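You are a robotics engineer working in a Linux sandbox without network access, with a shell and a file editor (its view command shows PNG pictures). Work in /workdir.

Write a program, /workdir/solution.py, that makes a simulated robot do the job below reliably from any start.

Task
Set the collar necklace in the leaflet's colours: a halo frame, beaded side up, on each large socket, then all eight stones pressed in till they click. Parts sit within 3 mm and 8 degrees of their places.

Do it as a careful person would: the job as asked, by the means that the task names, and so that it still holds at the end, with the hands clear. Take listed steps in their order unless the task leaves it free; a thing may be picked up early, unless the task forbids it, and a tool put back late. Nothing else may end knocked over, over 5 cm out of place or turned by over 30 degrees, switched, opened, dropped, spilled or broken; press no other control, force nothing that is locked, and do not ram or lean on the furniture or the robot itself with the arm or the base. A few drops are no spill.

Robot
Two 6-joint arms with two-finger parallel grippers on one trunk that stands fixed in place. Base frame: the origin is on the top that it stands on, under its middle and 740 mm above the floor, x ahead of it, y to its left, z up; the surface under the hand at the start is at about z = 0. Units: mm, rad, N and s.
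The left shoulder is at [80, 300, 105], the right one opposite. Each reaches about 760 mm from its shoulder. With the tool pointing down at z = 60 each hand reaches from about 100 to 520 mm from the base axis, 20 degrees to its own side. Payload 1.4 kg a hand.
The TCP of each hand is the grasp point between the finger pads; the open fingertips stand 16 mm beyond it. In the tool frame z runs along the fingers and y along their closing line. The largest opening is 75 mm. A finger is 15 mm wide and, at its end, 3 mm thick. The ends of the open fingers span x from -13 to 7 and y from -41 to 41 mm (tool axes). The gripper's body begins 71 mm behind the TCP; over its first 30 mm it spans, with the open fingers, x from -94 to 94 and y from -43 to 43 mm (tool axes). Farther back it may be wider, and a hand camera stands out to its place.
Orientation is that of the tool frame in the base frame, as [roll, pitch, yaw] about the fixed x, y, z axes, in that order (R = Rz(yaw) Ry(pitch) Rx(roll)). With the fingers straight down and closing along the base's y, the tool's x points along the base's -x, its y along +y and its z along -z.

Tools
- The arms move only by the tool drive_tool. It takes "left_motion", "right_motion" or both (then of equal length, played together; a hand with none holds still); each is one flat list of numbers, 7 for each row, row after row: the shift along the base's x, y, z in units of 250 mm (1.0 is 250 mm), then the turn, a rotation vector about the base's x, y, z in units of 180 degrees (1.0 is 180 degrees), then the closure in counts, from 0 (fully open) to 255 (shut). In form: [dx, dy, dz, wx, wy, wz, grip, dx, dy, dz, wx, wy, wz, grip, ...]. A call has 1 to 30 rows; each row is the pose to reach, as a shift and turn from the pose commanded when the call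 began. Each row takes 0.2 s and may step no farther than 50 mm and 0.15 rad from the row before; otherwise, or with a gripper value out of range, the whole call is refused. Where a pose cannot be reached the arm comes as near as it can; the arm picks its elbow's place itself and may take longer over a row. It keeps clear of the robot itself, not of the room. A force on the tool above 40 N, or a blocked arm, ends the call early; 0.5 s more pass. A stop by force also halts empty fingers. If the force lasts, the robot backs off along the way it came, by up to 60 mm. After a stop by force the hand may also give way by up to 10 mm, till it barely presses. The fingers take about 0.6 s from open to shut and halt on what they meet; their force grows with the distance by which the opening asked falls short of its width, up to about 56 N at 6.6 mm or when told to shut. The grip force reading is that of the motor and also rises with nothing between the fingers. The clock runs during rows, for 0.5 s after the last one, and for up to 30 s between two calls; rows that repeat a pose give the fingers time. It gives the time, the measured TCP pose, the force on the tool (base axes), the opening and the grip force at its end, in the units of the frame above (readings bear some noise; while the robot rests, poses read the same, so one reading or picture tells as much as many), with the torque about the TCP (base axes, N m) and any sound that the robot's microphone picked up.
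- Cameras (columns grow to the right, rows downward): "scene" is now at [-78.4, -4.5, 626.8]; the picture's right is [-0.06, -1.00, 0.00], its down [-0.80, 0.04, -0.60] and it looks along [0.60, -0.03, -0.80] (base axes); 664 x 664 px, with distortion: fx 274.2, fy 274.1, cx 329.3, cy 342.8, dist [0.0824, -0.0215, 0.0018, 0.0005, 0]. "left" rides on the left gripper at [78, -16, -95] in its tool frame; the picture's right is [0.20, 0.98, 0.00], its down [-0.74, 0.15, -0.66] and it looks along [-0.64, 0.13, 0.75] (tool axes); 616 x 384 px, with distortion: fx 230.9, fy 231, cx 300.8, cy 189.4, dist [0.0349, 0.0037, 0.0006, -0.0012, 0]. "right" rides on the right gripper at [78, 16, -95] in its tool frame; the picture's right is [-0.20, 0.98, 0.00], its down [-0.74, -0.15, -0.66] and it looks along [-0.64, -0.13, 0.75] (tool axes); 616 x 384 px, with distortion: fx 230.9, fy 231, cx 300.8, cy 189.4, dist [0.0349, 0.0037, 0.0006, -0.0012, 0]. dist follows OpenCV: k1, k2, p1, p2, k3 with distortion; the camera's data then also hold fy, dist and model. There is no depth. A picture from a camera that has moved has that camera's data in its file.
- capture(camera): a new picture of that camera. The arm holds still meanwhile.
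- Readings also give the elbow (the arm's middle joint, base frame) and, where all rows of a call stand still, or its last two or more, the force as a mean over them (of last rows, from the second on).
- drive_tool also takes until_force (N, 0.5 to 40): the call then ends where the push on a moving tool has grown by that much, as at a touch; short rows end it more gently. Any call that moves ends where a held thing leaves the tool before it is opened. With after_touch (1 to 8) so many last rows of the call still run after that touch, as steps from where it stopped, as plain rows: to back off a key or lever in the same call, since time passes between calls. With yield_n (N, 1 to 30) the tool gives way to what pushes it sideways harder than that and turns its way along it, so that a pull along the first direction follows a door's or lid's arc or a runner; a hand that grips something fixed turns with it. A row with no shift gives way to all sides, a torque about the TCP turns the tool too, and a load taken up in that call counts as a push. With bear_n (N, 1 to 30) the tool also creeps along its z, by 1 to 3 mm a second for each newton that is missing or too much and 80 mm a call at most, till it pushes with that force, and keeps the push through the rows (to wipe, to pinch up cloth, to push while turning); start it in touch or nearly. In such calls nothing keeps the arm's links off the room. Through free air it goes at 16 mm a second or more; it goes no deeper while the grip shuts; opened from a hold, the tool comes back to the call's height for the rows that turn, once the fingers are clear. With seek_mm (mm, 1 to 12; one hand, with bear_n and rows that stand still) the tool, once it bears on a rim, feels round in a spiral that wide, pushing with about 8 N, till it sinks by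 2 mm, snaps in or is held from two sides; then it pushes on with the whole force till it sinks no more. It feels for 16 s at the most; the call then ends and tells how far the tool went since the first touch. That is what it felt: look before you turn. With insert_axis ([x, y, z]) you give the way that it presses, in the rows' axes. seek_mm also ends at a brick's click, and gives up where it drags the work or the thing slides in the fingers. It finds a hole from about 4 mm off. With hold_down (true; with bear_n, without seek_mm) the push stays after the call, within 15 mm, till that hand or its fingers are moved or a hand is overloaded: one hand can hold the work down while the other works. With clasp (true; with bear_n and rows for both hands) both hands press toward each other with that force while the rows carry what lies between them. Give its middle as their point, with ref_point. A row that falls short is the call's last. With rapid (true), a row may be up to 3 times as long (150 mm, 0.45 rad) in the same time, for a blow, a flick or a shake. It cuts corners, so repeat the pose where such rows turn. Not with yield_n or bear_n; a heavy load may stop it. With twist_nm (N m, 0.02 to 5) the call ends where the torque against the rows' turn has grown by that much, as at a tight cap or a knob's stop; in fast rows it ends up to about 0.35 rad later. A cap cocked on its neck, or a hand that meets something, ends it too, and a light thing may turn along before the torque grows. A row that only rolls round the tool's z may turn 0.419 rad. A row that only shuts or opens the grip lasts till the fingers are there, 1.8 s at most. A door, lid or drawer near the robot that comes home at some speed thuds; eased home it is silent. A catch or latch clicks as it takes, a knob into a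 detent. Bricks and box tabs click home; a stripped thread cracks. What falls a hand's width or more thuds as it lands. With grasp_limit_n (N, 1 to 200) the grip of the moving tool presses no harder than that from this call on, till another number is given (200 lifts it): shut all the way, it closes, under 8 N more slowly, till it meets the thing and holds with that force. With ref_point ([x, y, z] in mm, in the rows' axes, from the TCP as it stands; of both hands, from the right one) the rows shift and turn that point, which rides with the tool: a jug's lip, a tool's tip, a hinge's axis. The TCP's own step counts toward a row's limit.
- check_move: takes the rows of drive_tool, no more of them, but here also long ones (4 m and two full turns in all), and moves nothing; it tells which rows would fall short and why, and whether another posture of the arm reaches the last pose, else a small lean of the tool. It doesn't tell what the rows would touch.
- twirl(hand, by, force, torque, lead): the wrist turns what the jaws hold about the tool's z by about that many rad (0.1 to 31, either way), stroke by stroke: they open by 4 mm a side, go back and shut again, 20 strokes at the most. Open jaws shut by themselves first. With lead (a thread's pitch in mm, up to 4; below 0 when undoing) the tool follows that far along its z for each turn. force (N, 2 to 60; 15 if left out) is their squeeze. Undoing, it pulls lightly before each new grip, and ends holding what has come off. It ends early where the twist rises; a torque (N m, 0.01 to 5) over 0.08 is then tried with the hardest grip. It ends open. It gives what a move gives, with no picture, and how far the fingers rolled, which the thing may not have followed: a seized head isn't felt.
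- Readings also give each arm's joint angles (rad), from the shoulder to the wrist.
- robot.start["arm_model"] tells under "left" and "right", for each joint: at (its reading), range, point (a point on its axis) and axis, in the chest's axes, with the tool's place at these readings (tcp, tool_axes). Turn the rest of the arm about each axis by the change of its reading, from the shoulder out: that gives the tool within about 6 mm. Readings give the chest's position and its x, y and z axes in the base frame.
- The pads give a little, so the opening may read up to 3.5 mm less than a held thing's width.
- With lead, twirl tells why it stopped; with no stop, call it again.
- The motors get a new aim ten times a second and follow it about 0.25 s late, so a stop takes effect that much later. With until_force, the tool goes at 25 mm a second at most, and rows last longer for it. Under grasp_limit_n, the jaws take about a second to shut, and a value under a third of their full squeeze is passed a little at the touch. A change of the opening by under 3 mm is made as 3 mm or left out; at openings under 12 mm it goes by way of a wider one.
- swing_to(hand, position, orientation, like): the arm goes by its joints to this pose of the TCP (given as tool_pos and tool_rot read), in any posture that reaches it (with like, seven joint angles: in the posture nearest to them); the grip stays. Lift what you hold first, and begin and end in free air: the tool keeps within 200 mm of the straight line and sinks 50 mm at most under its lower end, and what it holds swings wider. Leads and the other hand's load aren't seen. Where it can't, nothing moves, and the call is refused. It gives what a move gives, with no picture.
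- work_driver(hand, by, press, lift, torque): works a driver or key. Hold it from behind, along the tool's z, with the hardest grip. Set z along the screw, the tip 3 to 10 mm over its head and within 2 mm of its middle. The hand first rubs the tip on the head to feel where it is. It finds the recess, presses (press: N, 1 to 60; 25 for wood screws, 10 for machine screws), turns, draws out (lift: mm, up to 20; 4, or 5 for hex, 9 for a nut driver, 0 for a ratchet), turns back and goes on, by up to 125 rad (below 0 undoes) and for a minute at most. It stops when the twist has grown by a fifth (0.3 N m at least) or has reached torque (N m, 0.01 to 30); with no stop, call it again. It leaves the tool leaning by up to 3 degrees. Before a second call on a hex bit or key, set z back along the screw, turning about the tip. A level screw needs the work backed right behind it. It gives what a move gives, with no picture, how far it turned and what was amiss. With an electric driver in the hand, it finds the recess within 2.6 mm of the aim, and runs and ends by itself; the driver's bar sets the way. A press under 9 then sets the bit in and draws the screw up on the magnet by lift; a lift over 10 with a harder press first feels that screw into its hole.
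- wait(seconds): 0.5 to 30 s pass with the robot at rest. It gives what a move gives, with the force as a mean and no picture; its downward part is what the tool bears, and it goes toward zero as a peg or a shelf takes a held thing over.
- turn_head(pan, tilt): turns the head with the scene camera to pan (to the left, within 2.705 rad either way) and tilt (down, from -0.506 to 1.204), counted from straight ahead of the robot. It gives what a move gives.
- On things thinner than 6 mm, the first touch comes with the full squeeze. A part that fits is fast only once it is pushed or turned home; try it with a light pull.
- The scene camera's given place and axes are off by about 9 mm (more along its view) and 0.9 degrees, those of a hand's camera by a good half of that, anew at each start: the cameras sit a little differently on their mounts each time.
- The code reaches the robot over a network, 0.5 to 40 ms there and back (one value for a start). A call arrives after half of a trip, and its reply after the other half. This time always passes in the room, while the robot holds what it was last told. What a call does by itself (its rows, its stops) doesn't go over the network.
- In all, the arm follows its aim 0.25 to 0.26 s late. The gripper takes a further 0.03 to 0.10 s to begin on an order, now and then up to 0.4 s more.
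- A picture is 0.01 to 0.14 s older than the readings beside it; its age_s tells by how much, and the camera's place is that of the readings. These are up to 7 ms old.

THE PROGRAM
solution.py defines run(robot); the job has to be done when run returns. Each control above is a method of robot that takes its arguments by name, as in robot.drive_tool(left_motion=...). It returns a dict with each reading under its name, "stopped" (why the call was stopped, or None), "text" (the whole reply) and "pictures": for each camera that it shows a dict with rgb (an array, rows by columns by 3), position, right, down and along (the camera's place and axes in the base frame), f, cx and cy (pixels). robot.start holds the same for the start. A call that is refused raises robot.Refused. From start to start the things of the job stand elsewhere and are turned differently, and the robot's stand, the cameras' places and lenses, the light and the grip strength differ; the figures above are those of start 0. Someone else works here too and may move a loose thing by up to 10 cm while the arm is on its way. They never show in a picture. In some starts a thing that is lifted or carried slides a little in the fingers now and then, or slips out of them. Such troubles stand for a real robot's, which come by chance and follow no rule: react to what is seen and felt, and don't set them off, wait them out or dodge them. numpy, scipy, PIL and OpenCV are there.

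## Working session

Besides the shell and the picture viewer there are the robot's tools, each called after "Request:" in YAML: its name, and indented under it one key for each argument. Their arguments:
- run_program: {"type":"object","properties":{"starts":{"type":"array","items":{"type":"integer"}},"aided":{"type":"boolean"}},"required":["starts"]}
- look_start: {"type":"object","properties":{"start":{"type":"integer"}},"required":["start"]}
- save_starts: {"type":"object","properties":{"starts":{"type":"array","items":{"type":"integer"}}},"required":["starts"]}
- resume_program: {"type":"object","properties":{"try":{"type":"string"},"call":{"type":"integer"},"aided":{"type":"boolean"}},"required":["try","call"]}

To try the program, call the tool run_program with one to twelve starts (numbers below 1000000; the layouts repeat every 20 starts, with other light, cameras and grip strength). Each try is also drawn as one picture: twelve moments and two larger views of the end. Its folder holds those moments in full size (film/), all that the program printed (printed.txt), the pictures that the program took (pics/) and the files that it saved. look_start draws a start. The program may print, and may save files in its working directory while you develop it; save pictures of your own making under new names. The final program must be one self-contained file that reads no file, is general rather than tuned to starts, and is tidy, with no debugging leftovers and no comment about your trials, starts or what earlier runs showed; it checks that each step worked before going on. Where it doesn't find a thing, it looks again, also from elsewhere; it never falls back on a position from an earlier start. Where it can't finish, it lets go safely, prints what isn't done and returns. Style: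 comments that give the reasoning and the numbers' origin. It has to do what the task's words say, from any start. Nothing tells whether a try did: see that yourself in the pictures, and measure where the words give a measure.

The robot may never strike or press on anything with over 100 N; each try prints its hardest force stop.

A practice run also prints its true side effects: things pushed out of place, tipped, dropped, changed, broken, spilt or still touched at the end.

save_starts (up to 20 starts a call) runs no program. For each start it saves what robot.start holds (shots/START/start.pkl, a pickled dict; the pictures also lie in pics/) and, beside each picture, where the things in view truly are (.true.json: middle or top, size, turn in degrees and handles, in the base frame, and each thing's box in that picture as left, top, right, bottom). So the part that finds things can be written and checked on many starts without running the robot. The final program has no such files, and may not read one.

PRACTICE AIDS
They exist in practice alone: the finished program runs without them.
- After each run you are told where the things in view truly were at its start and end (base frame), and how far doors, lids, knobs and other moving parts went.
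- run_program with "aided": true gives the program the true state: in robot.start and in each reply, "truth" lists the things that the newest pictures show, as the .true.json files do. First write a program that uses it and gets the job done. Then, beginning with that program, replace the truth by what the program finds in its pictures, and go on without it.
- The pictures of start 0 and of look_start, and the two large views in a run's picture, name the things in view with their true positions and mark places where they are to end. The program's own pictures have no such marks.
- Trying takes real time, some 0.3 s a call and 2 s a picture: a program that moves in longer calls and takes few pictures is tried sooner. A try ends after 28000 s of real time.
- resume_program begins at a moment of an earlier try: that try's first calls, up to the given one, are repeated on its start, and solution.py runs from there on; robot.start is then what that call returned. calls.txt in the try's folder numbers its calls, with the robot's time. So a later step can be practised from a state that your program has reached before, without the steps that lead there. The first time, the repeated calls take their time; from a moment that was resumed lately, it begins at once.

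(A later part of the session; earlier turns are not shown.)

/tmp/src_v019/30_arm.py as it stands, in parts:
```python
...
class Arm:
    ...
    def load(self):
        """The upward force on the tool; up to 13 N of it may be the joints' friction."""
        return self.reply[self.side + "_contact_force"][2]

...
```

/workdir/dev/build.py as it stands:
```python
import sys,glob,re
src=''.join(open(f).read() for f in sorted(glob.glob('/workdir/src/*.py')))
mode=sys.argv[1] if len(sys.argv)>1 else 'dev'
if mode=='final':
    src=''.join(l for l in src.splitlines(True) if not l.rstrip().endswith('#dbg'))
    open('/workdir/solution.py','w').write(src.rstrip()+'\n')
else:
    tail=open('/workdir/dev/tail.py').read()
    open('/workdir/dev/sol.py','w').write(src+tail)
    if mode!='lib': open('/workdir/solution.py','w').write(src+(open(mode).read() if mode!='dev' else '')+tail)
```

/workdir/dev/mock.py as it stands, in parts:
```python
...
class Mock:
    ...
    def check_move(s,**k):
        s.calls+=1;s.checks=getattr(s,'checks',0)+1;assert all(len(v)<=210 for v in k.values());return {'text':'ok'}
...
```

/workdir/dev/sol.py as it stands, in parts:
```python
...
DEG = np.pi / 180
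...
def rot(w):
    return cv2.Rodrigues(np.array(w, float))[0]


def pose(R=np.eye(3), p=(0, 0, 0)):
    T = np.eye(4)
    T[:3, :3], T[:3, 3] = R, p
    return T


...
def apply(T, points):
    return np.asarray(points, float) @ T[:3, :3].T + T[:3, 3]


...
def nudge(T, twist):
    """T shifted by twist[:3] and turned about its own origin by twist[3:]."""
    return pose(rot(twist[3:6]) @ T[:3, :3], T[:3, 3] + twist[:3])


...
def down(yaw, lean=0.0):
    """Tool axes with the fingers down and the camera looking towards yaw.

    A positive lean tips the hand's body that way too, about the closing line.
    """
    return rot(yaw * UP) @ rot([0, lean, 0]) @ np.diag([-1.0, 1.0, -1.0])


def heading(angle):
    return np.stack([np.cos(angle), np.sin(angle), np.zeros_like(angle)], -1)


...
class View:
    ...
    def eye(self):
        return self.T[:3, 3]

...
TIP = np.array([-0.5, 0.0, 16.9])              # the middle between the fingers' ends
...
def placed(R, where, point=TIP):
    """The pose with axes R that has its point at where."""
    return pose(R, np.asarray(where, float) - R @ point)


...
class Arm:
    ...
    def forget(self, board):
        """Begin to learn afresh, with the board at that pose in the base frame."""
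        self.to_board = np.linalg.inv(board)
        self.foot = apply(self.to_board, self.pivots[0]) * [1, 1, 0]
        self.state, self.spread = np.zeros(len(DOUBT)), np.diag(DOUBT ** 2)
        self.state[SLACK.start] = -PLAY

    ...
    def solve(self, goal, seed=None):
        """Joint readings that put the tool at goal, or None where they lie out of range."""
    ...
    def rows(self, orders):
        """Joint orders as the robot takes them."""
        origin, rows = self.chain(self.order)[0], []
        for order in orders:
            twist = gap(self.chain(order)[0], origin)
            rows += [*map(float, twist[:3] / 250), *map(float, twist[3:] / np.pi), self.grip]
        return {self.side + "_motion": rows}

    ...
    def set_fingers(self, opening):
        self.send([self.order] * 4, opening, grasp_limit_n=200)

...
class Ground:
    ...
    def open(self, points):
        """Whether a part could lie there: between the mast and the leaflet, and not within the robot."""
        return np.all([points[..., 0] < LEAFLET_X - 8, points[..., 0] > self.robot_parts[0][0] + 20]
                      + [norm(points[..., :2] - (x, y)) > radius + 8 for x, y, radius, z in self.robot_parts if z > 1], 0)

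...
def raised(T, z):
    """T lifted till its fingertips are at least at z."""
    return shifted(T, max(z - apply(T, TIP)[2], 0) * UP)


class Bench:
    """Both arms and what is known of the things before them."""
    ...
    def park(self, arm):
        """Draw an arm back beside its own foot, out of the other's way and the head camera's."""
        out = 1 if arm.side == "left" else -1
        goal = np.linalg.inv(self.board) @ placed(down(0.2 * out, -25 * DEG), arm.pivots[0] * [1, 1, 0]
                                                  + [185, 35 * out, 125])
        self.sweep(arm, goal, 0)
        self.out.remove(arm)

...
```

```bash
cd /workdir && grep -E "==|rake|grip" runs/026_start217/notes.txt | head -8 | cut -c1-150; python3 - <<'E'
import sys;sys.path.insert(0,'/workdir/dev')
from replay import *
st,L=pickle.load(open('/workdir/runs/026_start217/log.pkl','rb'))
last=None;C=Counter();ex={}
for n,(name,k,r) in enumerate(L[:300],1):
    if name=='drive_tool': last=r
    if name=='check_move' and n>100:
        s='left' if 'left_motion' in k else 'right';m=np.reshape(k[s+'_motion'],(-1,7))
        T=nudge(pose(Rotation.from_euler('xyz',last[s+'_tool_rot']).as_matrix(),last[s+'_tool_pos']),np.r_[m[-1,:3]*250,m[-1,3:6]*np.pi])
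        R=T[:3,:3];roll=np.arcsin(R[2,1]);yaw=np.arctan2(-R[0,1],R[1,1])
        if s=='left': print(n,s,apply(T,TIP).round(),np.round([yaw/DEG,np.arcsin(R[2,0]/np.cos(roll))/DEG,roll/DEG]),r['text'][28:150])
        C[s]+=1
print(C)
E
```

```text
[163] == handle red mini stone [-154.76 -104.77    9.12] 19.58 -> 6
[168] grip red mini stone inf None
[254] rake? inf inf
[302] == handle red mini stone [-154.53 -104.52    9.17] 21.37 -> 6
[304] grip red mini stone inf None
[384] rake? inf inf
[426] == handle red mini stone [-154.78 -104.8     8.75] 0.00 -> 6
[456] grip red mini stone inf None
149 left [  87. -229.   58.] [-89. -35.  -0.] row 4, 5 (row 4: the arm would meet the other arm; short by 182.0 mm and 0.628 rad; no clear posture reaches the last pose
151 left [  90. -190.   52.] [-89. -20.  -0.] row 4, 5 (row 4: the arm would meet the other arm; short by 165.0 mm and 0.593 rad; no clear posture reaches the last pose
155 left [ 75. -96.  46.] [-89.  -5.  -0.] row 4, 5 (row 4: the arm would meet the other arm; short by 140.0 mm and 0.559 rad; another posture of the arm reaches the
175 left [  92. -248.   21.] [ 16.   1. -17.] row 4, 5 (row 4: the arm would meet the other arm; short by 11.0 mm and 0.017 rad; no clear posture reaches the last pose 
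182 left [  95. -247.   26.] [  6.  -9. -31.] row 5 (row 5: the arm would meet the robot's body; short by 33.0 mm and 0.0 rad; no clear posture reaches the last pose fr
184 left [  96. -247.   26.] [ 11.  -9. -31.] row 5 (row 5: the arm would meet the robot's body; short by 33.0 mm and 0.0 rad; no clear posture reaches the last pose fr
187 left [  92. -248.   25.] [ 16.   1. -30.] row 5 (row 5: the arm would meet the robot's body; short by 32.0 mm and 0.0 rad; no clear posture reaches the last pose fr
189 left [  93. -249.   26.] [ 22.   2. -30.] row 5 (row 5: the arm would meet the robot's body; short by 32.0 mm and 0.0 rad; no clear posture reaches the last pose fr
192 left [  91. -246.   20.] [  1.  -0. -18.] row 5 (row 5: the arm would meet the robot's body; short by 37.0 mm and 0.0 rad; no clear posture reaches the last pose fr
197 left [  89. -247.   21.] [  6.   0. -18.] row 5 (row 5: the arm would meet the robot's body; short by 37.0 mm and 0.0 rad; no clear posture reaches the last pose fr
200 left [  91. -248.   21.] [ 11.   1. -18.] row 5 (row 5: the arm would meet the robot's body; short by 36.0 mm and 0.0 rad; no clear posture reaches the last pose fr
202 left [  92. -248.   26.] [  6.  -9. -31.] row 5 (row 5: the arm would meet the robot's body; short by 33.0 mm and 0.0 rad; no clear posture reaches the last pose fr
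204 left [  93. -248.   26.] [ 11.  -9. -31.] row 5 (row 5: the arm would meet the robot's body; short by 33.0 mm and 0.0 rad; no clear posture reaches the last pose fr
213 left [  90. -246.   22.] [  6.  10. -17.] row 5 (row 5: the arm would meet the robot's body; short by 37.0 mm and 0.0 rad; no clear posture reaches the last pose fr
215 left [  91. -246.   25.] [  0.  -0. -31.] row 5 (row 5: the arm would meet the robot's body; short by 33.0 mm and 0.0 rad; no clear posture reaches the last pose fr
218 left [  91. -247.   23.] [ 11.  10. -17.] row 5 (row 5: the arm would meet the robot's body; short by 35.0 mm and 0.0 rad; no clear posture reaches the last pose fr
222 left [  89. -247.   25.] [  6.   0. -31.] row 5 (row 5: the arm would meet the robot's body; short by 33.0 mm and 0.0 rad; no clear posture reaches the last pose fr
224 left [  91. -248.   25.] [ 11.   1. -31.] row 5 (row 5: the arm would meet the robot's body; short by 32.0 mm and 0.0 rad; no clear posture reaches the last pose fr
227 left [  88. -247.   20.] [  1.  -0. -18.] row 5 (row 5: the arm would meet the robot's body; short by 37.0 mm and 0.0 rad; no clear posture reaches the last pose fr
229 left [  91. -244.   23.] [  5.  20. -17.] row 5 (row 5: the arm would meet the robot's body; short by 36.0 mm and 0.0 rad; no clear posture reaches the last pose fr
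233 left [  90. -245.   26.] [  6.  10. -30.] row 5 (row 5: the arm would meet the robot's body; short by 33.0 mm and 0.0 rad; no clear posture reaches the last pose fr
237 left [  92. -246.   27.] [ 11.  10. -30.] row 5 (row 5: the arm would meet the robot's body; short by 32.0 mm and 0.0 rad; no clear posture reaches the last pose fr
243 left [  89. -245.   22.] [  0.   9. -17.] row 5 (row 5: the arm would meet the robot's body; short by 37.0 mm and 0.0 rad; no clear posture reaches the last pose fr
245 left [  88. -246.   25.] [  0.  -0. -31.] row 5 (row 5: the arm would meet the robot's body; short by 33.0 mm and 0.0 rad; no clear posture reaches the last pose fr
250 left [  90. -243.   22.] [  0.  19. -17.] row 5 (row 5: the arm would meet the robot's body; short by 37.0 mm and 0.0 rad; no clear posture reaches the last pose fr
253 left [  89. -245.   26.] [  0.   9. -30.] row 5 (row 5: the arm would meet the robot's body; short by 33.0 mm and 0.0 rad; no clear posture reaches the last pose fr
290 left [  87. -230.   58.] [-89. -35.  -0.] row 4, 5 (row 4: the arm would meet the other arm; short by 183.0 mm and 0.628 rad; no clear posture reaches the last pose
292 left [  89. -191.   52.] [-89. -20.  -0.] row 4, 5 (row 4: the arm would meet the other arm; short by 165.0 mm and 0.593 rad; no clear posture reaches the last pose
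297 left [ 74. -97.  46.] [-89.  -5.  -0.] row 4, 5 (row 4: the arm would meet the other arm; short by 140.0 mm and 0.559 rad; another posture of the arm reaches the
Counter({'right': 154, 'left': 29})
```

```bash
cd /workdir && cat > dev/exp11.py <<'E'
def run(robot):
    import pickle
    b=Bench(robot);out=[]
    for a in list(b.out): b.park(a)
    for a in b.arms: a.forget(np.eye(4));a.state*=0
    F=np.array([60,-300,4.])
    def ok(arm,T):
        hub=placed(down(0),np.array([320,-170 if arm.side=='right' else 170,90.]))
        path=[arm.solve(g) for g in (hub,raised(T,60),T)]
        if any(q is None for q in path): return 'ik'
        path=[(arm.q+path[0])/2,path[0],(path[0]+path[1])/2,*path[1:]]
        t=robot.check_move(**arm.rows(path)).get(f"{arm.side} hand would fall short","")
        return None if '5' not in t.split('(')[0] else 'other' if 'other' in t else 'body'
    for arm in b.arms[::-1]:
      for opening in (0,44):
        arm.set_fingers(opening)
        for yaw,lean,roll in product((-30,0,30,60,90,150,180) if arm.side=='right' else (-20,0,25,180,-150),(-20,0,20,33),(0,-13,-26,-39) if opening==0 else (0,)):
            R=rot(heading(yaw*DEG)*roll*DEG*(1 if abs(yaw)<100 else -1))@down(yaw*DEG,lean*DEG)
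            lo,hi,why=60,156,None
            w=ok(arm,placed(R,F+hi*heading(60*DEG)))
            if w: out.append((arm.side,opening,yaw,lean,roll,None,w));continue
            for _ in range(5):
                mid=(lo+hi)/2;w=ok(arm,placed(R,F+mid*heading(60*DEG)))
                if w: lo,why=mid,w
                else: hi=mid
            out.append((arm.side,opening,yaw,lean,roll,hi,why,arm.solve(placed(R,F+hi*heading(60*DEG)))))
    pickle.dump(out,open('chk.pkl','wb'))
E
python3 dev/build.py dev/exp11.py
```

```text
(no output)
```

Request:
run_program:
  starts: [217]
  aided: true

```text
start 217: the program ran to its end; ended at 52 s after 725 calls; force stops 0; side effects: none; picture: runs/027_start217/film.png
truly, at the start (base frame, mm): gold halo frame middle [287.0, 33.0, 17.0], turned -90.0 degrees; black halo frame middle [287.0, 89.0, 17.0], turned -90.0 degrees; gold halo frame middle [287.0, -293.0, 17.0], turned -90.0 degrees; black halo frame middle [287.0, -237.0, 17.0], turned -90.0 degrees; gold halo frame middle [231.0, 89.0, 17.0], turned -90.0 degrees; teal snap stone middle [337.0, -302.0, 15.0], turned 149.0 degrees; pink snap stone middle [269.0, -22.0, 15.0], turned 65.0 degrees; purple snap stone middle [410.0, -64.0, 19.0], turned 59.0 degrees; pink snap stone middle [131.0, -101.0, 15.0], turned -96.0 degrees; teal snap stone middle [197.0, -130.0, 17.0], turned 40.0 degrees; white mini snap middle [217.0, -83.0, 15.0], turned 120.0 degrees; red mini snap middle [114.0, -207.0, 5.0], turned 65.0 degrees; white mini snap middle [291.0, -149.0, 14.0], turned 31.0 degrees; necklace leaflet middle [537.0, -102.0, 133.0], turned -90.0 degrees; necklace project board middle [267.0, -102.0, 9.0], turned -90.0 degrees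; collar necklace middle [263.0, -102.0, 11.0], turned -90.0 degrees
truly, at the end (base frame, mm): gold halo frame middle [287.0, 33.0, 17.0], turned -90.0 degrees; black halo frame middle [287.0, 89.0, 17.0], turned -90.0 degrees; gold halo frame middle [287.0, -293.0, 17.0], turned -90.0 degrees; black halo frame middle [287.0, -237.0, 17.0], turned -90.0 degrees; gold halo frame middle [231.0, 89.0, 17.0], turned -90.0 degrees; teal snap stone middle [337.0, -302.0, 15.0], turned 149.0 degrees; pink snap stone middle [269.0, -22.0, 15.0], turned 65.0 degrees; purple snap stone middle [410.0, -64.0, 19.0], turned 59.0 degrees; pink snap stone middle [131.0, -101.0, 15.0], turned -96.0 degrees; teal snap stone middle [197.0, -130.0, 17.0], turned 40.0 degrees; white mini snap middle [217.0, -83.0, 15.0], turned 120.0 degrees; red mini snap middle [114.0, -207.0, 5.0], turned 65.0 degrees; white mini snap middle [291.0, -149.0, 14.0], turned 31.0 degrees; collar necklace middle [263.0, -102.0, 11.0], turned -90.0 degrees; necklace project board middle [267.0, -102.0, 9.0], turned -90.0 degrees; necklace leaflet middle [537.0, -102.0, 133.0], turned -90.0 degrees
calls 725 real s 78 cpu 14
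```

```bash
cd /workdir && python3 - <<'E'
import pickle,itertools,numpy as np
O=pickle.load(open('runs/027_start217/chk.pkl','rb'))
for key,g in itertools.groupby(O,key=lambda o:o[:3]):
    g=list(g);print(key,' | '.join(f'L{l}: '+' '.join((f'{o[5]:.0f}' if o[5] else '-')+(o[6] or '.')[0] for o in gg) for l,gg in itertools.groupby(g,key=lambda o:o[3])))
E
```

```text
('right', 0, -30) L-20: 126b 114b 114i -i | L0: 114b 102b 102o -i | L20: 105o 99o 99o -i | L33: 99o 99o 96o -i
('right', 0, 0) L-20: 132b 123b 114b -i | L0: 108o 102b 102o -i | L20: 102o 102o 102o -i | L33: 102o 99o -i -i
('right', 0, 30) L-20: 126b 126b 123b 135b | L0: 102b 105o 105o 105o | L20: 102o 102o 102o -i | L33: 102o 102o -i -i
('right', 0, 60) L-20: -b -b -b -b | L0: -b 150b 120o 141b | L20: 120b 102o 102o 102o | L33: 99o 99o -i -i
('right', 0, 90) L-20: -b -b -b -b | L0: -b -b -b -b | L20: 126b 141b 141b -b | L33: 96b 108b 132b -b
('right', 0, 150) L-20: 117b 105b 114i -i | L0: 123b 111b 102b -i | L20: 126b 114b 108o -i | L33: -b -b -b -i
('right', 0, 180) L-20: -i -i -i -i | L0: -o -o -o -i | L20: -b -o -b -b | L33: -b -b -b -b
('right', 44, -30) L-20: 147b | L0: 138b | L20: 123o | L33: 123o
('right', 44, 0) L-20: 144b | L0: 111b | L20: 108o | L33: 105o
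('right', 44, 30) L-20: 123o | L0: 102b | L20: 102o | L33: 102o
('right', 44, 60) L-20: -b | L0: -b | L20: 120b | L33: 114o
('right', 44, 90) L-20: -b | L0: -b | L20: 126b | L33: 123o
('right', 44, 150) L-20: 141b | L0: 147b | L20: 147b | L33: -b
('right', 44, 180) L-20: -i | L0: -b | L20: -b | L33: -b
('left', 0, -20) L-20: 135o 111b 102b 96o | L0: -i 96b 96o 96o | L20: -i -i 96i 93o | L33: -i -i -i 111i
('left', 0, 0) L-20: 144i 117i 111i 108i | L0: -i 96b 96b 96o | L20: -i 96o 96o 96o | L33: -i 132i 96o 93o
('left', 0, 25) L-20: -i 135i 153i -i | L0: 141i 99o 99b 99b | L20: 96o 96o 96o 96o | L33: 96o 96o 96o 96o
('left', 0, 180) L-20: -i -i -i -i | L0: -i -i -i -i | L20: -i -i -i -i | L33: -i -i -i -i
('left', 0, -150) L-20: -i -i -i -i | L0: -i -i -i -i | L20: -i -i -i -i | L33: -i -i -i -i
('left', 44, -20) L-20: 144b | L0: -i | L20: -i | L33: -i
('left', 44, 0) L-20: 144i | L0: -i | L20: -i | L33: -i
('left', 44, 25) L-20: -i | L0: 141i | L20: 96o | L33: 93o
('left', 44, 180) L-20: -i | L0: -i | L20: -i | L33: -i
('left', 44, -150) L-20: -i | L0: -i | L20: -i | L33: -i
```

```bash
cd /workdir && ls && wc -l src/*.py && cat src/10_base.py src/30_arm.py
```

```text
data
dev
pics
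runs
shots
solution.py
src
start0
   185 src/10_base.py
   151 src/20_model.py
   323 src/30_arm.py
   138 src/40_locate.py
   417 src/45_parts.py
    49 src/47_leaflet.py
    79 src/50_ground.py
   228 src/60_bench.py
   140 src/70_stock.py
   380 src/80_hands.py
   209 src/90_job.py
  2299 total
import re
from collections import Counter
from copy import copy
from dataclasses import dataclass, replace
from functools import lru_cache, partial
from itertools import product

import cv2
import numpy as np
from scipy.ndimage import gaussian_filter1d
from scipy.optimize import linear_sum_assignment
from scipy.spatial.transform import Rotation

DEG = np.pi / 180
UP = np.array([0.0, 0.0, 1.0])
LEVEL = np.eye(3)[:2]
BALL = np.array([np.divide(v, np.linalg.norm(v)) for v in product((-1, 0, 1), repeat=3) if any(v)])


class Trouble(Exception):
    """A step didn't work; the message says what was seen or felt."""


# ---------------------------------------------------------------- geometry

def unit(v):
    v = np.asarray(v, float)
    return v / np.maximum(np.linalg.norm(v, axis=-1, keepdims=True), 1e-12)


def norm(v):
    return np.linalg.norm(v, axis=-1)


def rot(w):
    return cv2.Rodrigues(np.array(w, float))[0]


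def pose(R=np.eye(3), p=(0, 0, 0)):
    T = np.eye(4)
    T[:3, :3], T[:3, 3] = R, p
    return T


def flat_pose(x, y, yaw):
    return pose(rot(yaw * UP), (x, y, 0))


def apply(T, points):
    return np.asarray(points, float) @ T[:3, :3].T + T[:3, 3]


def shifted(T, by):
    return pose(T[:3, :3], T[:3, 3] + by)


def nudge(T, twist):
    """T shifted by twist[:3] and turned about its own origin by twist[3:]."""
    return pose(rot(twist[3:6]) @ T[:3, :3], T[:3, 3] + twist[:3])


def gap(goal, T):
    """The twist that nudges T to goal."""
    turn = Rotation.from_matrix(goal[:3, :3] @ T[:3, :3].T).as_rotvec()
    return np.r_[goal[:3, 3] - T[:3, 3], turn]


def down(yaw, lean=0.0):
    """Tool axes with the fingers down and the camera looking towards yaw.

    A positive lean tips the hand's body that way too, about the closing line.
    """
    return rot(yaw * UP) @ rot([0, lean, 0]) @ np.diag([-1.0, 1.0, -1.0])


def heading(angle):
    return np.stack([np.cos(angle), np.sin(angle), np.zeros_like(angle)], -1)


def tilt_of(axis):
    return np.arccos(np.clip(axis[2], -1, 1))


# ------------------------------------------------------------------ cameras

class View:
    """A picture with its lens and its camera's pose T."""

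    def __init__(self, picture):
        self.rgb = np.asarray(picture["rgb"], np.float32)
        self.focal = np.array([picture["f"], picture.get("fy", picture["f"])])
        self.centre = np.array([picture["cx"], picture["cy"]])
        self.dist = np.array(picture.get("dist", np.zeros(5)), float)
        u, _, vt = np.linalg.svd(np.c_[picture["right"], picture["down"], picture["along"]])
        self.T = pose(u @ vt, picture["position"])
        self.clear = np.ones(self.rgb.shape[:2], np.uint8)   # 0 where the hand hides the scene
        self.hidden = []                                     # balls round parts that hide edges
        self.placed = False                                  # whether landmarks have borne T out

    @property
    def eye(self):
        return self.T[:3, 3]

    def project(self, points):
        """Pixels of points; those behind the camera or far outside its field land at -1000."""
        c = (np.asarray(points, float) - self.eye) @ self.T[:3, :3]
        x, y = np.moveaxis(c[..., :2] / np.maximum(c[..., 2:], 1e-3), -1, 0)
        r = np.minimum(x * x + y * y, 4.0)
        k1, k2, p1, p2, k3 = self.dist
        g = 1 + r * (k1 + r * (k2 + r * k3))
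        uv = np.stack([x * g + 2 * p1 * x * y + p2 * (r + 2 * x * x),
                       y * g + p1 * (r + 2 * y * y) + 2 * p2 * x * y], -1)
        return np.where((c[..., 2:] > 1) & (r[..., None] < 4), uv * self.focal + self.centre, -1e3)

    def rays(self, uv):
        K = np.array([[self.focal[0], 0, self.centre[0]], [0, self.focal[1], self.centre[1]], [0, 0, 1]])
        n = cv2.undistortPoints(np.array(uv, float).reshape(-1, 1, 2), K, self.dist).reshape(-1, 2)
        return unit(np.c_[n, np.ones(len(n))] @ self.T[:3, :3].T)

    def sample(self, uv, image=None, how=cv2.INTER_LINEAR):
        uv = np.atleast_2d(uv).astype(np.float32)
        grid = uv if uv.ndim == 3 else uv[:, None]
        out = cv2.remap(self.rgb if image is None else image, grid[..., 0], grid[..., 1], how)
        return out if uv.ndim == 3 else out[:, 0]

    def sees(self, points):
        return self.sample(self.project(points), self.clear, cv2.INTER_NEAREST) > 0

    def blank(self, corners):
        """Mark the hull of the corners as not clear."""
        # Straight lines bend in the lens, so the corners are joined by points in between.
        share = np.linspace(0, 1, 9)[:, None, None, None]
        uv = self.project(corners[None] * share + corners[:, None] * (1 - share)).reshape(-1, 2)
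        uv = np.round(uv[uv[:, 0] > -999]).astype(np.int32)
        if len(uv):
            cv2.fillConvexPoly(self.clear, cv2.convexHull(uv), 0)

    def plan(self, xs, ys, z):
        """The plane at height z as seen from above, and where it is in view."""
        uv = self.project(np.stack(np.broadcast_arrays(xs[:, None], ys[None], z), -1))
        return self.sample(uv), self.sample(uv, self.clear, cv2.INTER_NEAREST) > 0

    def edges(self, points, tangents, channel, reach):
        """Look for an edge across each model point, up to reach pixels off.

        The edge is one where the colour channel (weights of R, G, B) falls from the tangent's
        left to its right. Gives the offsets (pixels), how a shift of the point would change
        them (pixels per mm), and the edge's step (0 where there is none).
        """
        uv = self.project(points)
        along = unit(self.project(points + 0.05 * tangents) - uv)
        out = np.c_[-along[:, 1], along[:, 0]]
        steps = np.arange(-reach - 2, reach + 2.01, 0.25)
        lines = uv[:, None] + steps[:, None] * out[:, None]
        colours = self.sample(lines, how=cv2.INTER_CUBIC)
        level = (colours * np.asarray(channel, np.float32).reshape(-1, 1, 3)).sum(2)
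        fall = -4 * gaussian_filter1d(level, 2, axis=1, order=1)
        i, j = np.arange(len(uv)), fall[:, 8:-8].argmax(1) + 8
        a, b, c = fall[i, j - 1], fall[i, j], fall[i, j + 1]
        offset = steps[j] + 0.125 * (a - c) / np.minimum(a - 2 * b + c, -1e-6)
        found = (j > 8) & (j < len(steps) - 9) & (b > 2.5 + 0.04 * colours[i, j].max(1))
        for side in (-8, 8):
            found &= self.sample(lines[i, j + side], self.clear, cv2.INTER_NEAREST) > 0
        slope = np.stack([((self.project(points + 0.05 * e) - uv) * out).sum(1) for e in np.eye(3)], 1)
        return offset * found, np.where(found[:, None], slope / 0.05, 0), b * found


def twist_rows(points, slope, origin):
    """How the edge offsets change with a twist of the model about origin."""
    return np.c_[slope, np.cross(points - origin, slope)]


def robust_step(rows, offsets, information, pull, reach):
    """One step of a fit to edges, under a Gaussian prior whose mean lies at pull.

    Edges are taken as good to half a pixel; false ones are weighed down ever more strictly.
    Gives the step, its information matrix and the offsets that remain.
    """
    step = np.zeros(len(pull))
    for scale in reach * np.array([1.0, 0.6, 0.4, 0.3, 0.25, 0.25]):
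        weight = 1 / (1 + ((offsets - rows @ step) / scale) ** 2) ** 2 / max(0.5, scale / 2) ** 2
        total = information + rows.T @ (rows * weight[:, None])
        step = np.linalg.solve(total, information @ pull + rows.T @ (weight * offsets))
    return step, total, offsets - rows @ step


# ---------------------------------------------------------------- the arms

JOINTS = [0, 1, 3, 4, 5, 6]          # the third of the seven readings is no joint
# Half widths of the joints' friction: a joint stays put till its order is that far ahead.
FRICTION = np.array([0.22, 0.85, 0.25, 0.2, 0.4, 0.3]) * DEG
STIFFNESS = np.array([80, 80, 80, 40, 10, 10]) * 1000.0    # N mm per rad, from pushes on the table
PLAY = 0.17 * DEG                    # half the play between a motor and its link

# What the readings don't tell about an arm, learnt from every picture of the board.
OFFSET, BASE, SLACK, SAG, WRIST, STRAY = (slice(0, 6), slice(6, 12), slice(12, 18), slice(18, 21),
                                          slice(21, 27), slice(27, 33))
DOUBT = np.r_[np.array([3, 2, 2, 2, 2, 2]) * DEG, 12, 12, 2, [0.5 * DEG] * 3, [0.08 * DEG] * 6, [0.3 * DEG] * 3,
              0.7, 0.7, 1.5, [0.3 * DEG] * 3, [0.06 * DEG] * 6]


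class Arm:
    """One arm. Its poses are those of the true tool in the board's frame."""

    def __init__(self, robot, side, board):
        self.robot, self.side = robot, side
        start = robot.start
        model = start["arm_model"][side]
        chest = pose(np.transpose(start["chest axes"]), start["chest position"])
        self.zero = np.array(model["at"])[JOINTS]
        self.limits = np.array(model["range"])[JOINTS]
        self.axes = unit(np.array(model["axis"])[JOINTS] @ chest[:3, :3].T)
        self.pivots = apply(chest, np.array(model["point"])[JOINTS])
        self.home = chest @ pose(Rotation.from_matrix(np.transpose(model["tool_axes"])).as_matrix(), model["tcp"])
        self.forget(board)
        self.slack = np.zeros(6)
        self.q, self.grip, self.clicks = self.zero, 0, 0
        self.read(start)
        self.order = self.q.copy()       # the motors' aim, counted from the middle of their friction

        view = View(start["pictures"][side])
        self.mount = np.linalg.inv(self.chain(self.q)[0]) @ view.T
        self.body = np.r_[BODY, self.mount[:3, 3] + CAMERA_R * BALL]
        self.mount = fit_mount(view, self.opening, self.mount)

    # -- where it is

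    def forget(self, board):
        """Begin to learn afresh, with the board at that pose in the base frame."""
        self.to_board = np.linalg.inv(board)
        self.foot = apply(self.to_board, self.pivots[0]) * [1, 1, 0]
        self.state, self.spread = np.zeros(len(DOUBT)), np.diag(DOUBT ** 2)
        self.state[SLACK.start] = -PLAY

    def chain(self, q):
        """The tool's pose in the base frame by the arm model, its Jacobian and the joints' places."""
        T, axes, pivots = np.eye(4), [], []
        for axis, pivot, angle in zip(self.axes, self.pivots, q - self.zero):
            axes.append(T[:3, :3] @ axis)
            pivots.append(apply(T, pivot))
            turn = rot(axis * angle)
            T = T @ pose(turn, pivot - turn @ pivot)
        T, axes, pivots = T @ self.home, np.array(axes), np.array(pivots)
        return T, np.r_[np.cross(axes, T[:3, 3] - pivots).T, axes.T], pivots

    def true(self, q, slack=None):
        """The tool's true pose at readings q, and its derivatives by the state and by q."""
        x, slack = self.state, self.slack if slack is None else slack
        T, _, pivots = self.chain(q)
        # The hand's weight bends the three pitch joints by its lever about each.
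        hand = (T[:3, 3] + pivots[5]) / 2
        lever = np.cross(hand - pivots[1:4], -UP) @ rot((q[0] - self.zero[0]) * UP) @ self.axes[1] / 300
        T, J, _ = self.chain(q + x[OFFSET] + x[STRAY] + x[SLACK] * slack + np.r_[0, x[SAG] * lever, 0, 0])
        stand = nudge(pose(p=self.foot), x[BASE]) @ pose(p=-self.foot) @ self.to_board
        T, J = stand @ T @ nudge(np.eye(4), x[WRIST]), np.kron(np.eye(2), stand[:3, :3]) @ J
        swing = np.eye(6)
        swing[:3, 3:] = np.cross(np.eye(3), T[:3, 3] - self.foot).T
        return T, np.c_[J, swing, J * slack, J[:, 1:4] * lever, np.kron(np.eye(2), T[:3, :3]), J], J

    @property
    def tool(self):
        return self.true(self.q)[0]

    @property
    def straining(self):
        """Whether the arm pushes on something: by more than friction explains in its force, or in its lag."""
        return (self.reply[self.side + "_contact_force"][2] > 13
                or (np.abs(self.order - self.q) - FRICTION).max() > 0.8 * DEG)

    @property
    def empty(self):
        """Whether shut fingers hold nothing; the smallest part keeps them 7 mm apart."""
        return self.opening < 4.5

    def listen(self, reply):
        self.clicks += any(word in str(reply.get("heard")) for word in ("snap", "click"))
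        return reply

    def read(self, reply):
        """Take in a reply's readings. The pose is read more finely than the joints, so use both."""
        self.reply = self.listen(reply)
        self.opening = reply[self.side + "_grip_width"]
        q = np.array(reply[self.side + "_joint angles"])[JOINTS]
        T, J, _ = self.chain(q)
        told = pose(Rotation.from_euler("xyz", reply[self.side + "_tool_rot"]).as_matrix(),
                    reply[self.side + "_tool_pos"])
        weight = 1 / np.array([0.2, 0.2, 0.2, 0.001, 0.001, 0.001])
        A = J * weight[:, None]
        q = q + np.linalg.solve(A.T @ A + np.eye(6) / 0.001 ** 2, A.T @ (gap(told, T) * weight))
        moved, self.q = q - self.q, q
        self.slack = np.clip(self.slack + moved / PLAY, -1, 1)
        # The stray part of a joint's error is drawn anew as the joint moves.
        keep = np.ones(len(DOUBT))
        keep[STRAY] = 0.9 * np.exp(-np.abs(moved) / (2 * DEG))
        self.state *= keep
        self.spread = self.spread * np.outer(keep, keep) + np.diag((1 - keep ** 2) * DOUBT ** 2)

    def doubt(self):
        """Covariance of the tool's pose."""
        H = self.true(self.q)[1]
        return H @ self.spread @ H.T

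    @property
    def untaught(self):
        return np.trace(self.doubt()[:3, :3]) > 6 ** 2

    def learn(self, seen, covariance):
        """Kalman update by a picture: the tool's pose and covariance after the fit to its edges."""
        before = self.state.copy()
        for _ in range(3):
            T, H, _ = self.true(self.q)
            prior = H @ self.spread @ H.T
            gain = self.spread @ H.T @ np.linalg.inv(prior)
            self.state = before + gain @ (gap(seen, T) + H @ (self.state - before))
        self.spread = self.spread - gain @ (prior - covariance) @ gain.T
        self.spread = (self.spread + self.spread.T) / 2

    def solve(self, goal, seed=None):
        """Joint readings that put the tool at goal, or None where they lie out of range."""
        if seed is None:
            # Start from the elbow-up posture, turned towards the goal and rolled to its yaw.
            aim = np.linalg.inv(self.to_board) @ goal
            to_wrist = apply(aim, (-44, 0, -165)) - self.pivots[0]
            bearing = np.arctan2(to_wrist[1], to_wrist[0])
            yaw = np.arctan2(-aim[0, 1], aim[1, 1])
            seed = np.r_[bearing, 0.55, 1.2, 1.4, np.pi / 2, (bearing - yaw + np.pi) % (2 * np.pi) - np.pi]
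        q = np.array(seed, float)
        for _ in range(25):
            T, _, J = self.true(q, np.clip(self.slack + (q - self.q) / PLAY, -1, 1))
            step = np.linalg.lstsq(J, gap(goal, T), rcond=None)[0]
            q += step * min(1, 0.5 / max(np.abs(step).max(), 1e-9))
            if np.abs(step).max() < 3e-4:
                return q if self.room(q) > 0 else None
        return None

    def room(self, q):
        """The least way from q to a joint's limit, less what friction takes."""
        return (np.minimum(q - self.limits[:, 0], self.limits[:, 1] - q) - FRICTION - 0.7 * DEG).min()

    def hide(self, view, links=5, radius=68):
        """Blank the first so many links in a view. They are up to 100 mm thick, and their place is less sure."""
        T, _, pivots = self.chain(self.q + self.state[OFFSET])
        joints = np.r_[[self.foot], apply(self.to_board, np.r_[pivots[1:5], [T[:3, 3]]])]
        for ends in list(zip(joints, joints[1:]))[:links]:
            view.blank(np.concatenate([end + radius * BALL for end in ends]))

    def capture(self):
        view = View(self.listen(self.robot.capture(camera=self.side))["pictures"][self.side])
        view.T = self.mount
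        hide_hand(view, self.opening)
        view.T = self.tool @ self.mount
        return view

    # -- moving

    def rows(self, orders):
        """Joint orders as the robot takes them."""
        origin, rows = self.chain(self.order)[0], []
        for order in orders:
            twist = gap(self.chain(order)[0], origin)
            rows += [*map(float, twist[:3] / 250), *map(float, twist[3:] / np.pi), self.grip]
        return {self.side + "_motion": rows}

    def held_back(self, path):
        """Ask the robot at which rows of a joint path, counted from 1, it would keep the arm off itself."""
        text = self.robot.check_move(**self.rows(path)).get(f"{self.side} hand would fall short", "")
        return [int(row) for row in re.findall(r"\d+", text.split("(")[0])]

    def send(self, orders, opening=None, **options):
        """Send rows given as joint orders; gives the reply."""
        if opening is not None:
            self.grip = int(round(255 * (1 - opening / 75)))
        steps = [self.order]
        for order in orders:
            # A row may span 50 mm and 0.15 rad; a longer one is cut up.
            stride = gap(self.chain(order)[0], self.chain(steps[-1])[0])
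            count = int(max(norm(stride[:3]) / 42, norm(stride[3:]) / 0.13)) + 1
            steps += list(np.linspace(steps[-1], order, count + 1)[1:])
        for first in range(1, len(steps), 30):
            batch = steps[first:first + 30]
            self.read(self.robot.drive_tool(**self.rows(batch), **options))
            self.order = batch[-1]
            if self.reply["stopped"]:
                break
        return self.reply

    def follow(self, path, opening=None):
        """Take the joints along path, each order ahead of its joint by the friction."""
        path, first = np.array(path), self.q
        steps = np.diff(np.r_[[first], path], axis=0)
        moving = np.abs(path - first).max(0) > 0.03 * DEG
        way = np.sign(steps) * moving
        for i in range(1, len(way)):
            way[i] = np.where(np.abs(steps[i]) > 1e-5, way[i], way[i - 1])
        orders = list(path + way * FRICTION)
        stopped = self.send(orders + orders[-1:], opening)["stopped"]
        event('follow',side=self.side,first=first,goal=path[-1],q=self.q,way=way[-1],last=self.slack,free=True,n=len(path))  #dbg
        # Near itself, the robot holds an arm back without saying so.
        short = norm(gap(self.chain(path[-1])[0], self.chain(self.q)[0])[:3])
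        self.settle(first, way[-1], not stopped and short < 15)
        if stopped or short >= 15:
            raise Trouble(f"the {self.side} hand ends {short:.0f} mm short of its goal; {stopped or 'it was held back'}")

    def settle(self, first, way, whole):
        """After a move through free air, tell from the readings where the orders stand.

        A joint that moved trails its order by about the friction, so no error can pile up, whatever
        a stop has done to the order. Joints land some 0.2 degrees at random, so a short move's
        lesson is taken only in part.
        """
        moved = np.abs(self.q - first)
        lead = np.clip(self.order - self.q, -FRICTION, FRICTION)
        lead = np.where((moved > 0.12 * DEG) & (way != 0), way * FRICTION, lead) * whole
        trust = np.where(moved > 2 * DEG, 0.75, 0.45) if whole else 1.0
        self.order += trust * (self.q + lead - self.order)

    def line(self, first, last, pace):
        """Joint path that takes the fingertips straight from first to last, softly at both ends."""
        here, goal = self.true(first)[0], self.true(last)[0]
        start, end = apply(here, TIP), apply(goal, TIP)
        length = max(norm(end - start) / pace, norm(gap(goal, here)[3:]) / 0.08, np.abs(last - first).max() / 0.09)
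        count = int(np.ceil(length)) + (length > 1)
        path = []
        for share in np.arange(1, count) / count:
            share = 0.6 * share + 0.4 * share * share * (3 - 2 * share)
            # The joints' even way gives the turn, so the wrist never rolls through its limit.
            even = first + share * (last - first)
            T, tip = self.true(even)[0], start + share * (end - start)
            q = self.solve(placed(T[:3, :3], tip), even)
            if q is None:
                # Round the arm's own foot: keep to the joints' way, but at the line's height.
                q = self.solve(placed(T[:3, :3], np.r_[apply(T, TIP)[:2], tip[2]]), even)
            path.append(even if q is None else q)
        return path + [last]

    def route(self, goals, pace):
        """Joint path through the poses in straight lines, at pace mm a row; None if out of reach."""
        path = [self.q]
        for goal in goals:
            near = norm(gap(goal, self.true(path[-1])[0])[3:]) < 0.3
            end = self.solve(goal, path[-1] if near else None)
            if end is None:
                return None
            path += self.line(path[-1], end, pace)
        return path[1:]

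    def move(self, goal, pace=12.0):
        path = self.route([goal], pace)
        if path is None:
            raise Trouble(f"the {self.side} hand can't reach where it should go")
        self.follow(path)

    def levers(self, point):
        """How a point of the tool moves with each joint (mm per rad, a column for each)."""
        T, _, J = self.true(self.q)
        return J[:3] + np.cross(J[3:].T, apply(T, point) - T[:3, 3]).T

    def trim(self, point, miss):
        """Shift a point of the tool by a few mm at most.

        Every joint that moves sticks and slips by some 0.3 degrees, so only base, shoulder and
        wrist pitch are used, and only those that have something to do. The steps add up on the
        orders till a stuck joint breaks loose. Near the arm's foot shoulder and wrist move the
        point much the same way; there the elbow stands in for the shoulder.
        """
        levers, step = self.levers(point), np.zeros(6)
        joints = [0, 1, 3] if abs(np.linalg.det(unit(levers.T[[0, 1, 3]]))) > 0.45 else [0, 2, 3]
        step[joints] = np.linalg.solve(levers[:, joints], miss)
        step *= 0.8 * (np.abs(step) * norm(levers.T) > [0.25, 0.4, 0.25, 0.25, 0, 0])
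        way = np.sign(step)
        order = self.order + step + way * np.maximum(0.5 * FRICTION - (self.order - self.q) * way, 0)
        self.send([np.clip(order, self.q - FRICTION - 1.5 * DEG, self.q + FRICTION + 1.5 * DEG)] * 2)

    def lower(self, point, depth):
        """Let the tool sink by the shoulder alone. What stops it is pushed by some 0.7 N for each mm left."""
        order, end = self.order.copy(), self.q[1] + FRICTION[1] - depth / self.levers(point)[2, 1]
        orders = [np.r_[order[0], shoulder, order[2:]] for shoulder in np.linspace(order[1], end, 5)[1:]]
        self.send(orders + orders[-1:])

    def press(self, point, forces):
        """Push straight down at a point of the tool, harder by steps, till something clicks; then ease off."""
        rest, give, clicks = self.q, -self.levers(point)[2] / STIFFNESS, self.clicks
        for force in forces:
            order = rest + force * give + [0, FRICTION[1], 0, 0, 0, 0]
            stopped = self.send([(self.order + order) / 2, order, order])["stopped"]
            note('press',force,self.reply.get('heard'),apply(self.tool,point),self.reply[self.side+'_contact_force'],stopped)  #dbg
            if stopped or self.clicks > clicks:
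                break
        self.relax()

    def relax(self):
        """Stop pushing on whatever the tool has met."""
        self.send([(self.order + self.q) / 2, self.q, self.q])

    def set_fingers(self, opening):
        self.send([self.order] * 4, opening, grasp_limit_n=200)

    def release(self, opening):
        """Ease the squeeze before the fingers open, or the pads may flick the part away."""
        self.send([self.order] * 4, grasp_limit_n=3)
        note('eased',self.opening,self.reply[self.side+'_gripper_force'])  #dbg
        self.send([self.order] * 5, opening)

    def close(self):
        """Shut the fingers slowly till they touch, so as not to knock the part askew, and then hard."""
        self.send([self.order] * 8, 0, grasp_limit_n=6)
        note('soft',self.opening)  #dbg
        self.send([self.order] * 4, 0, grasp_limit_n=200)
```

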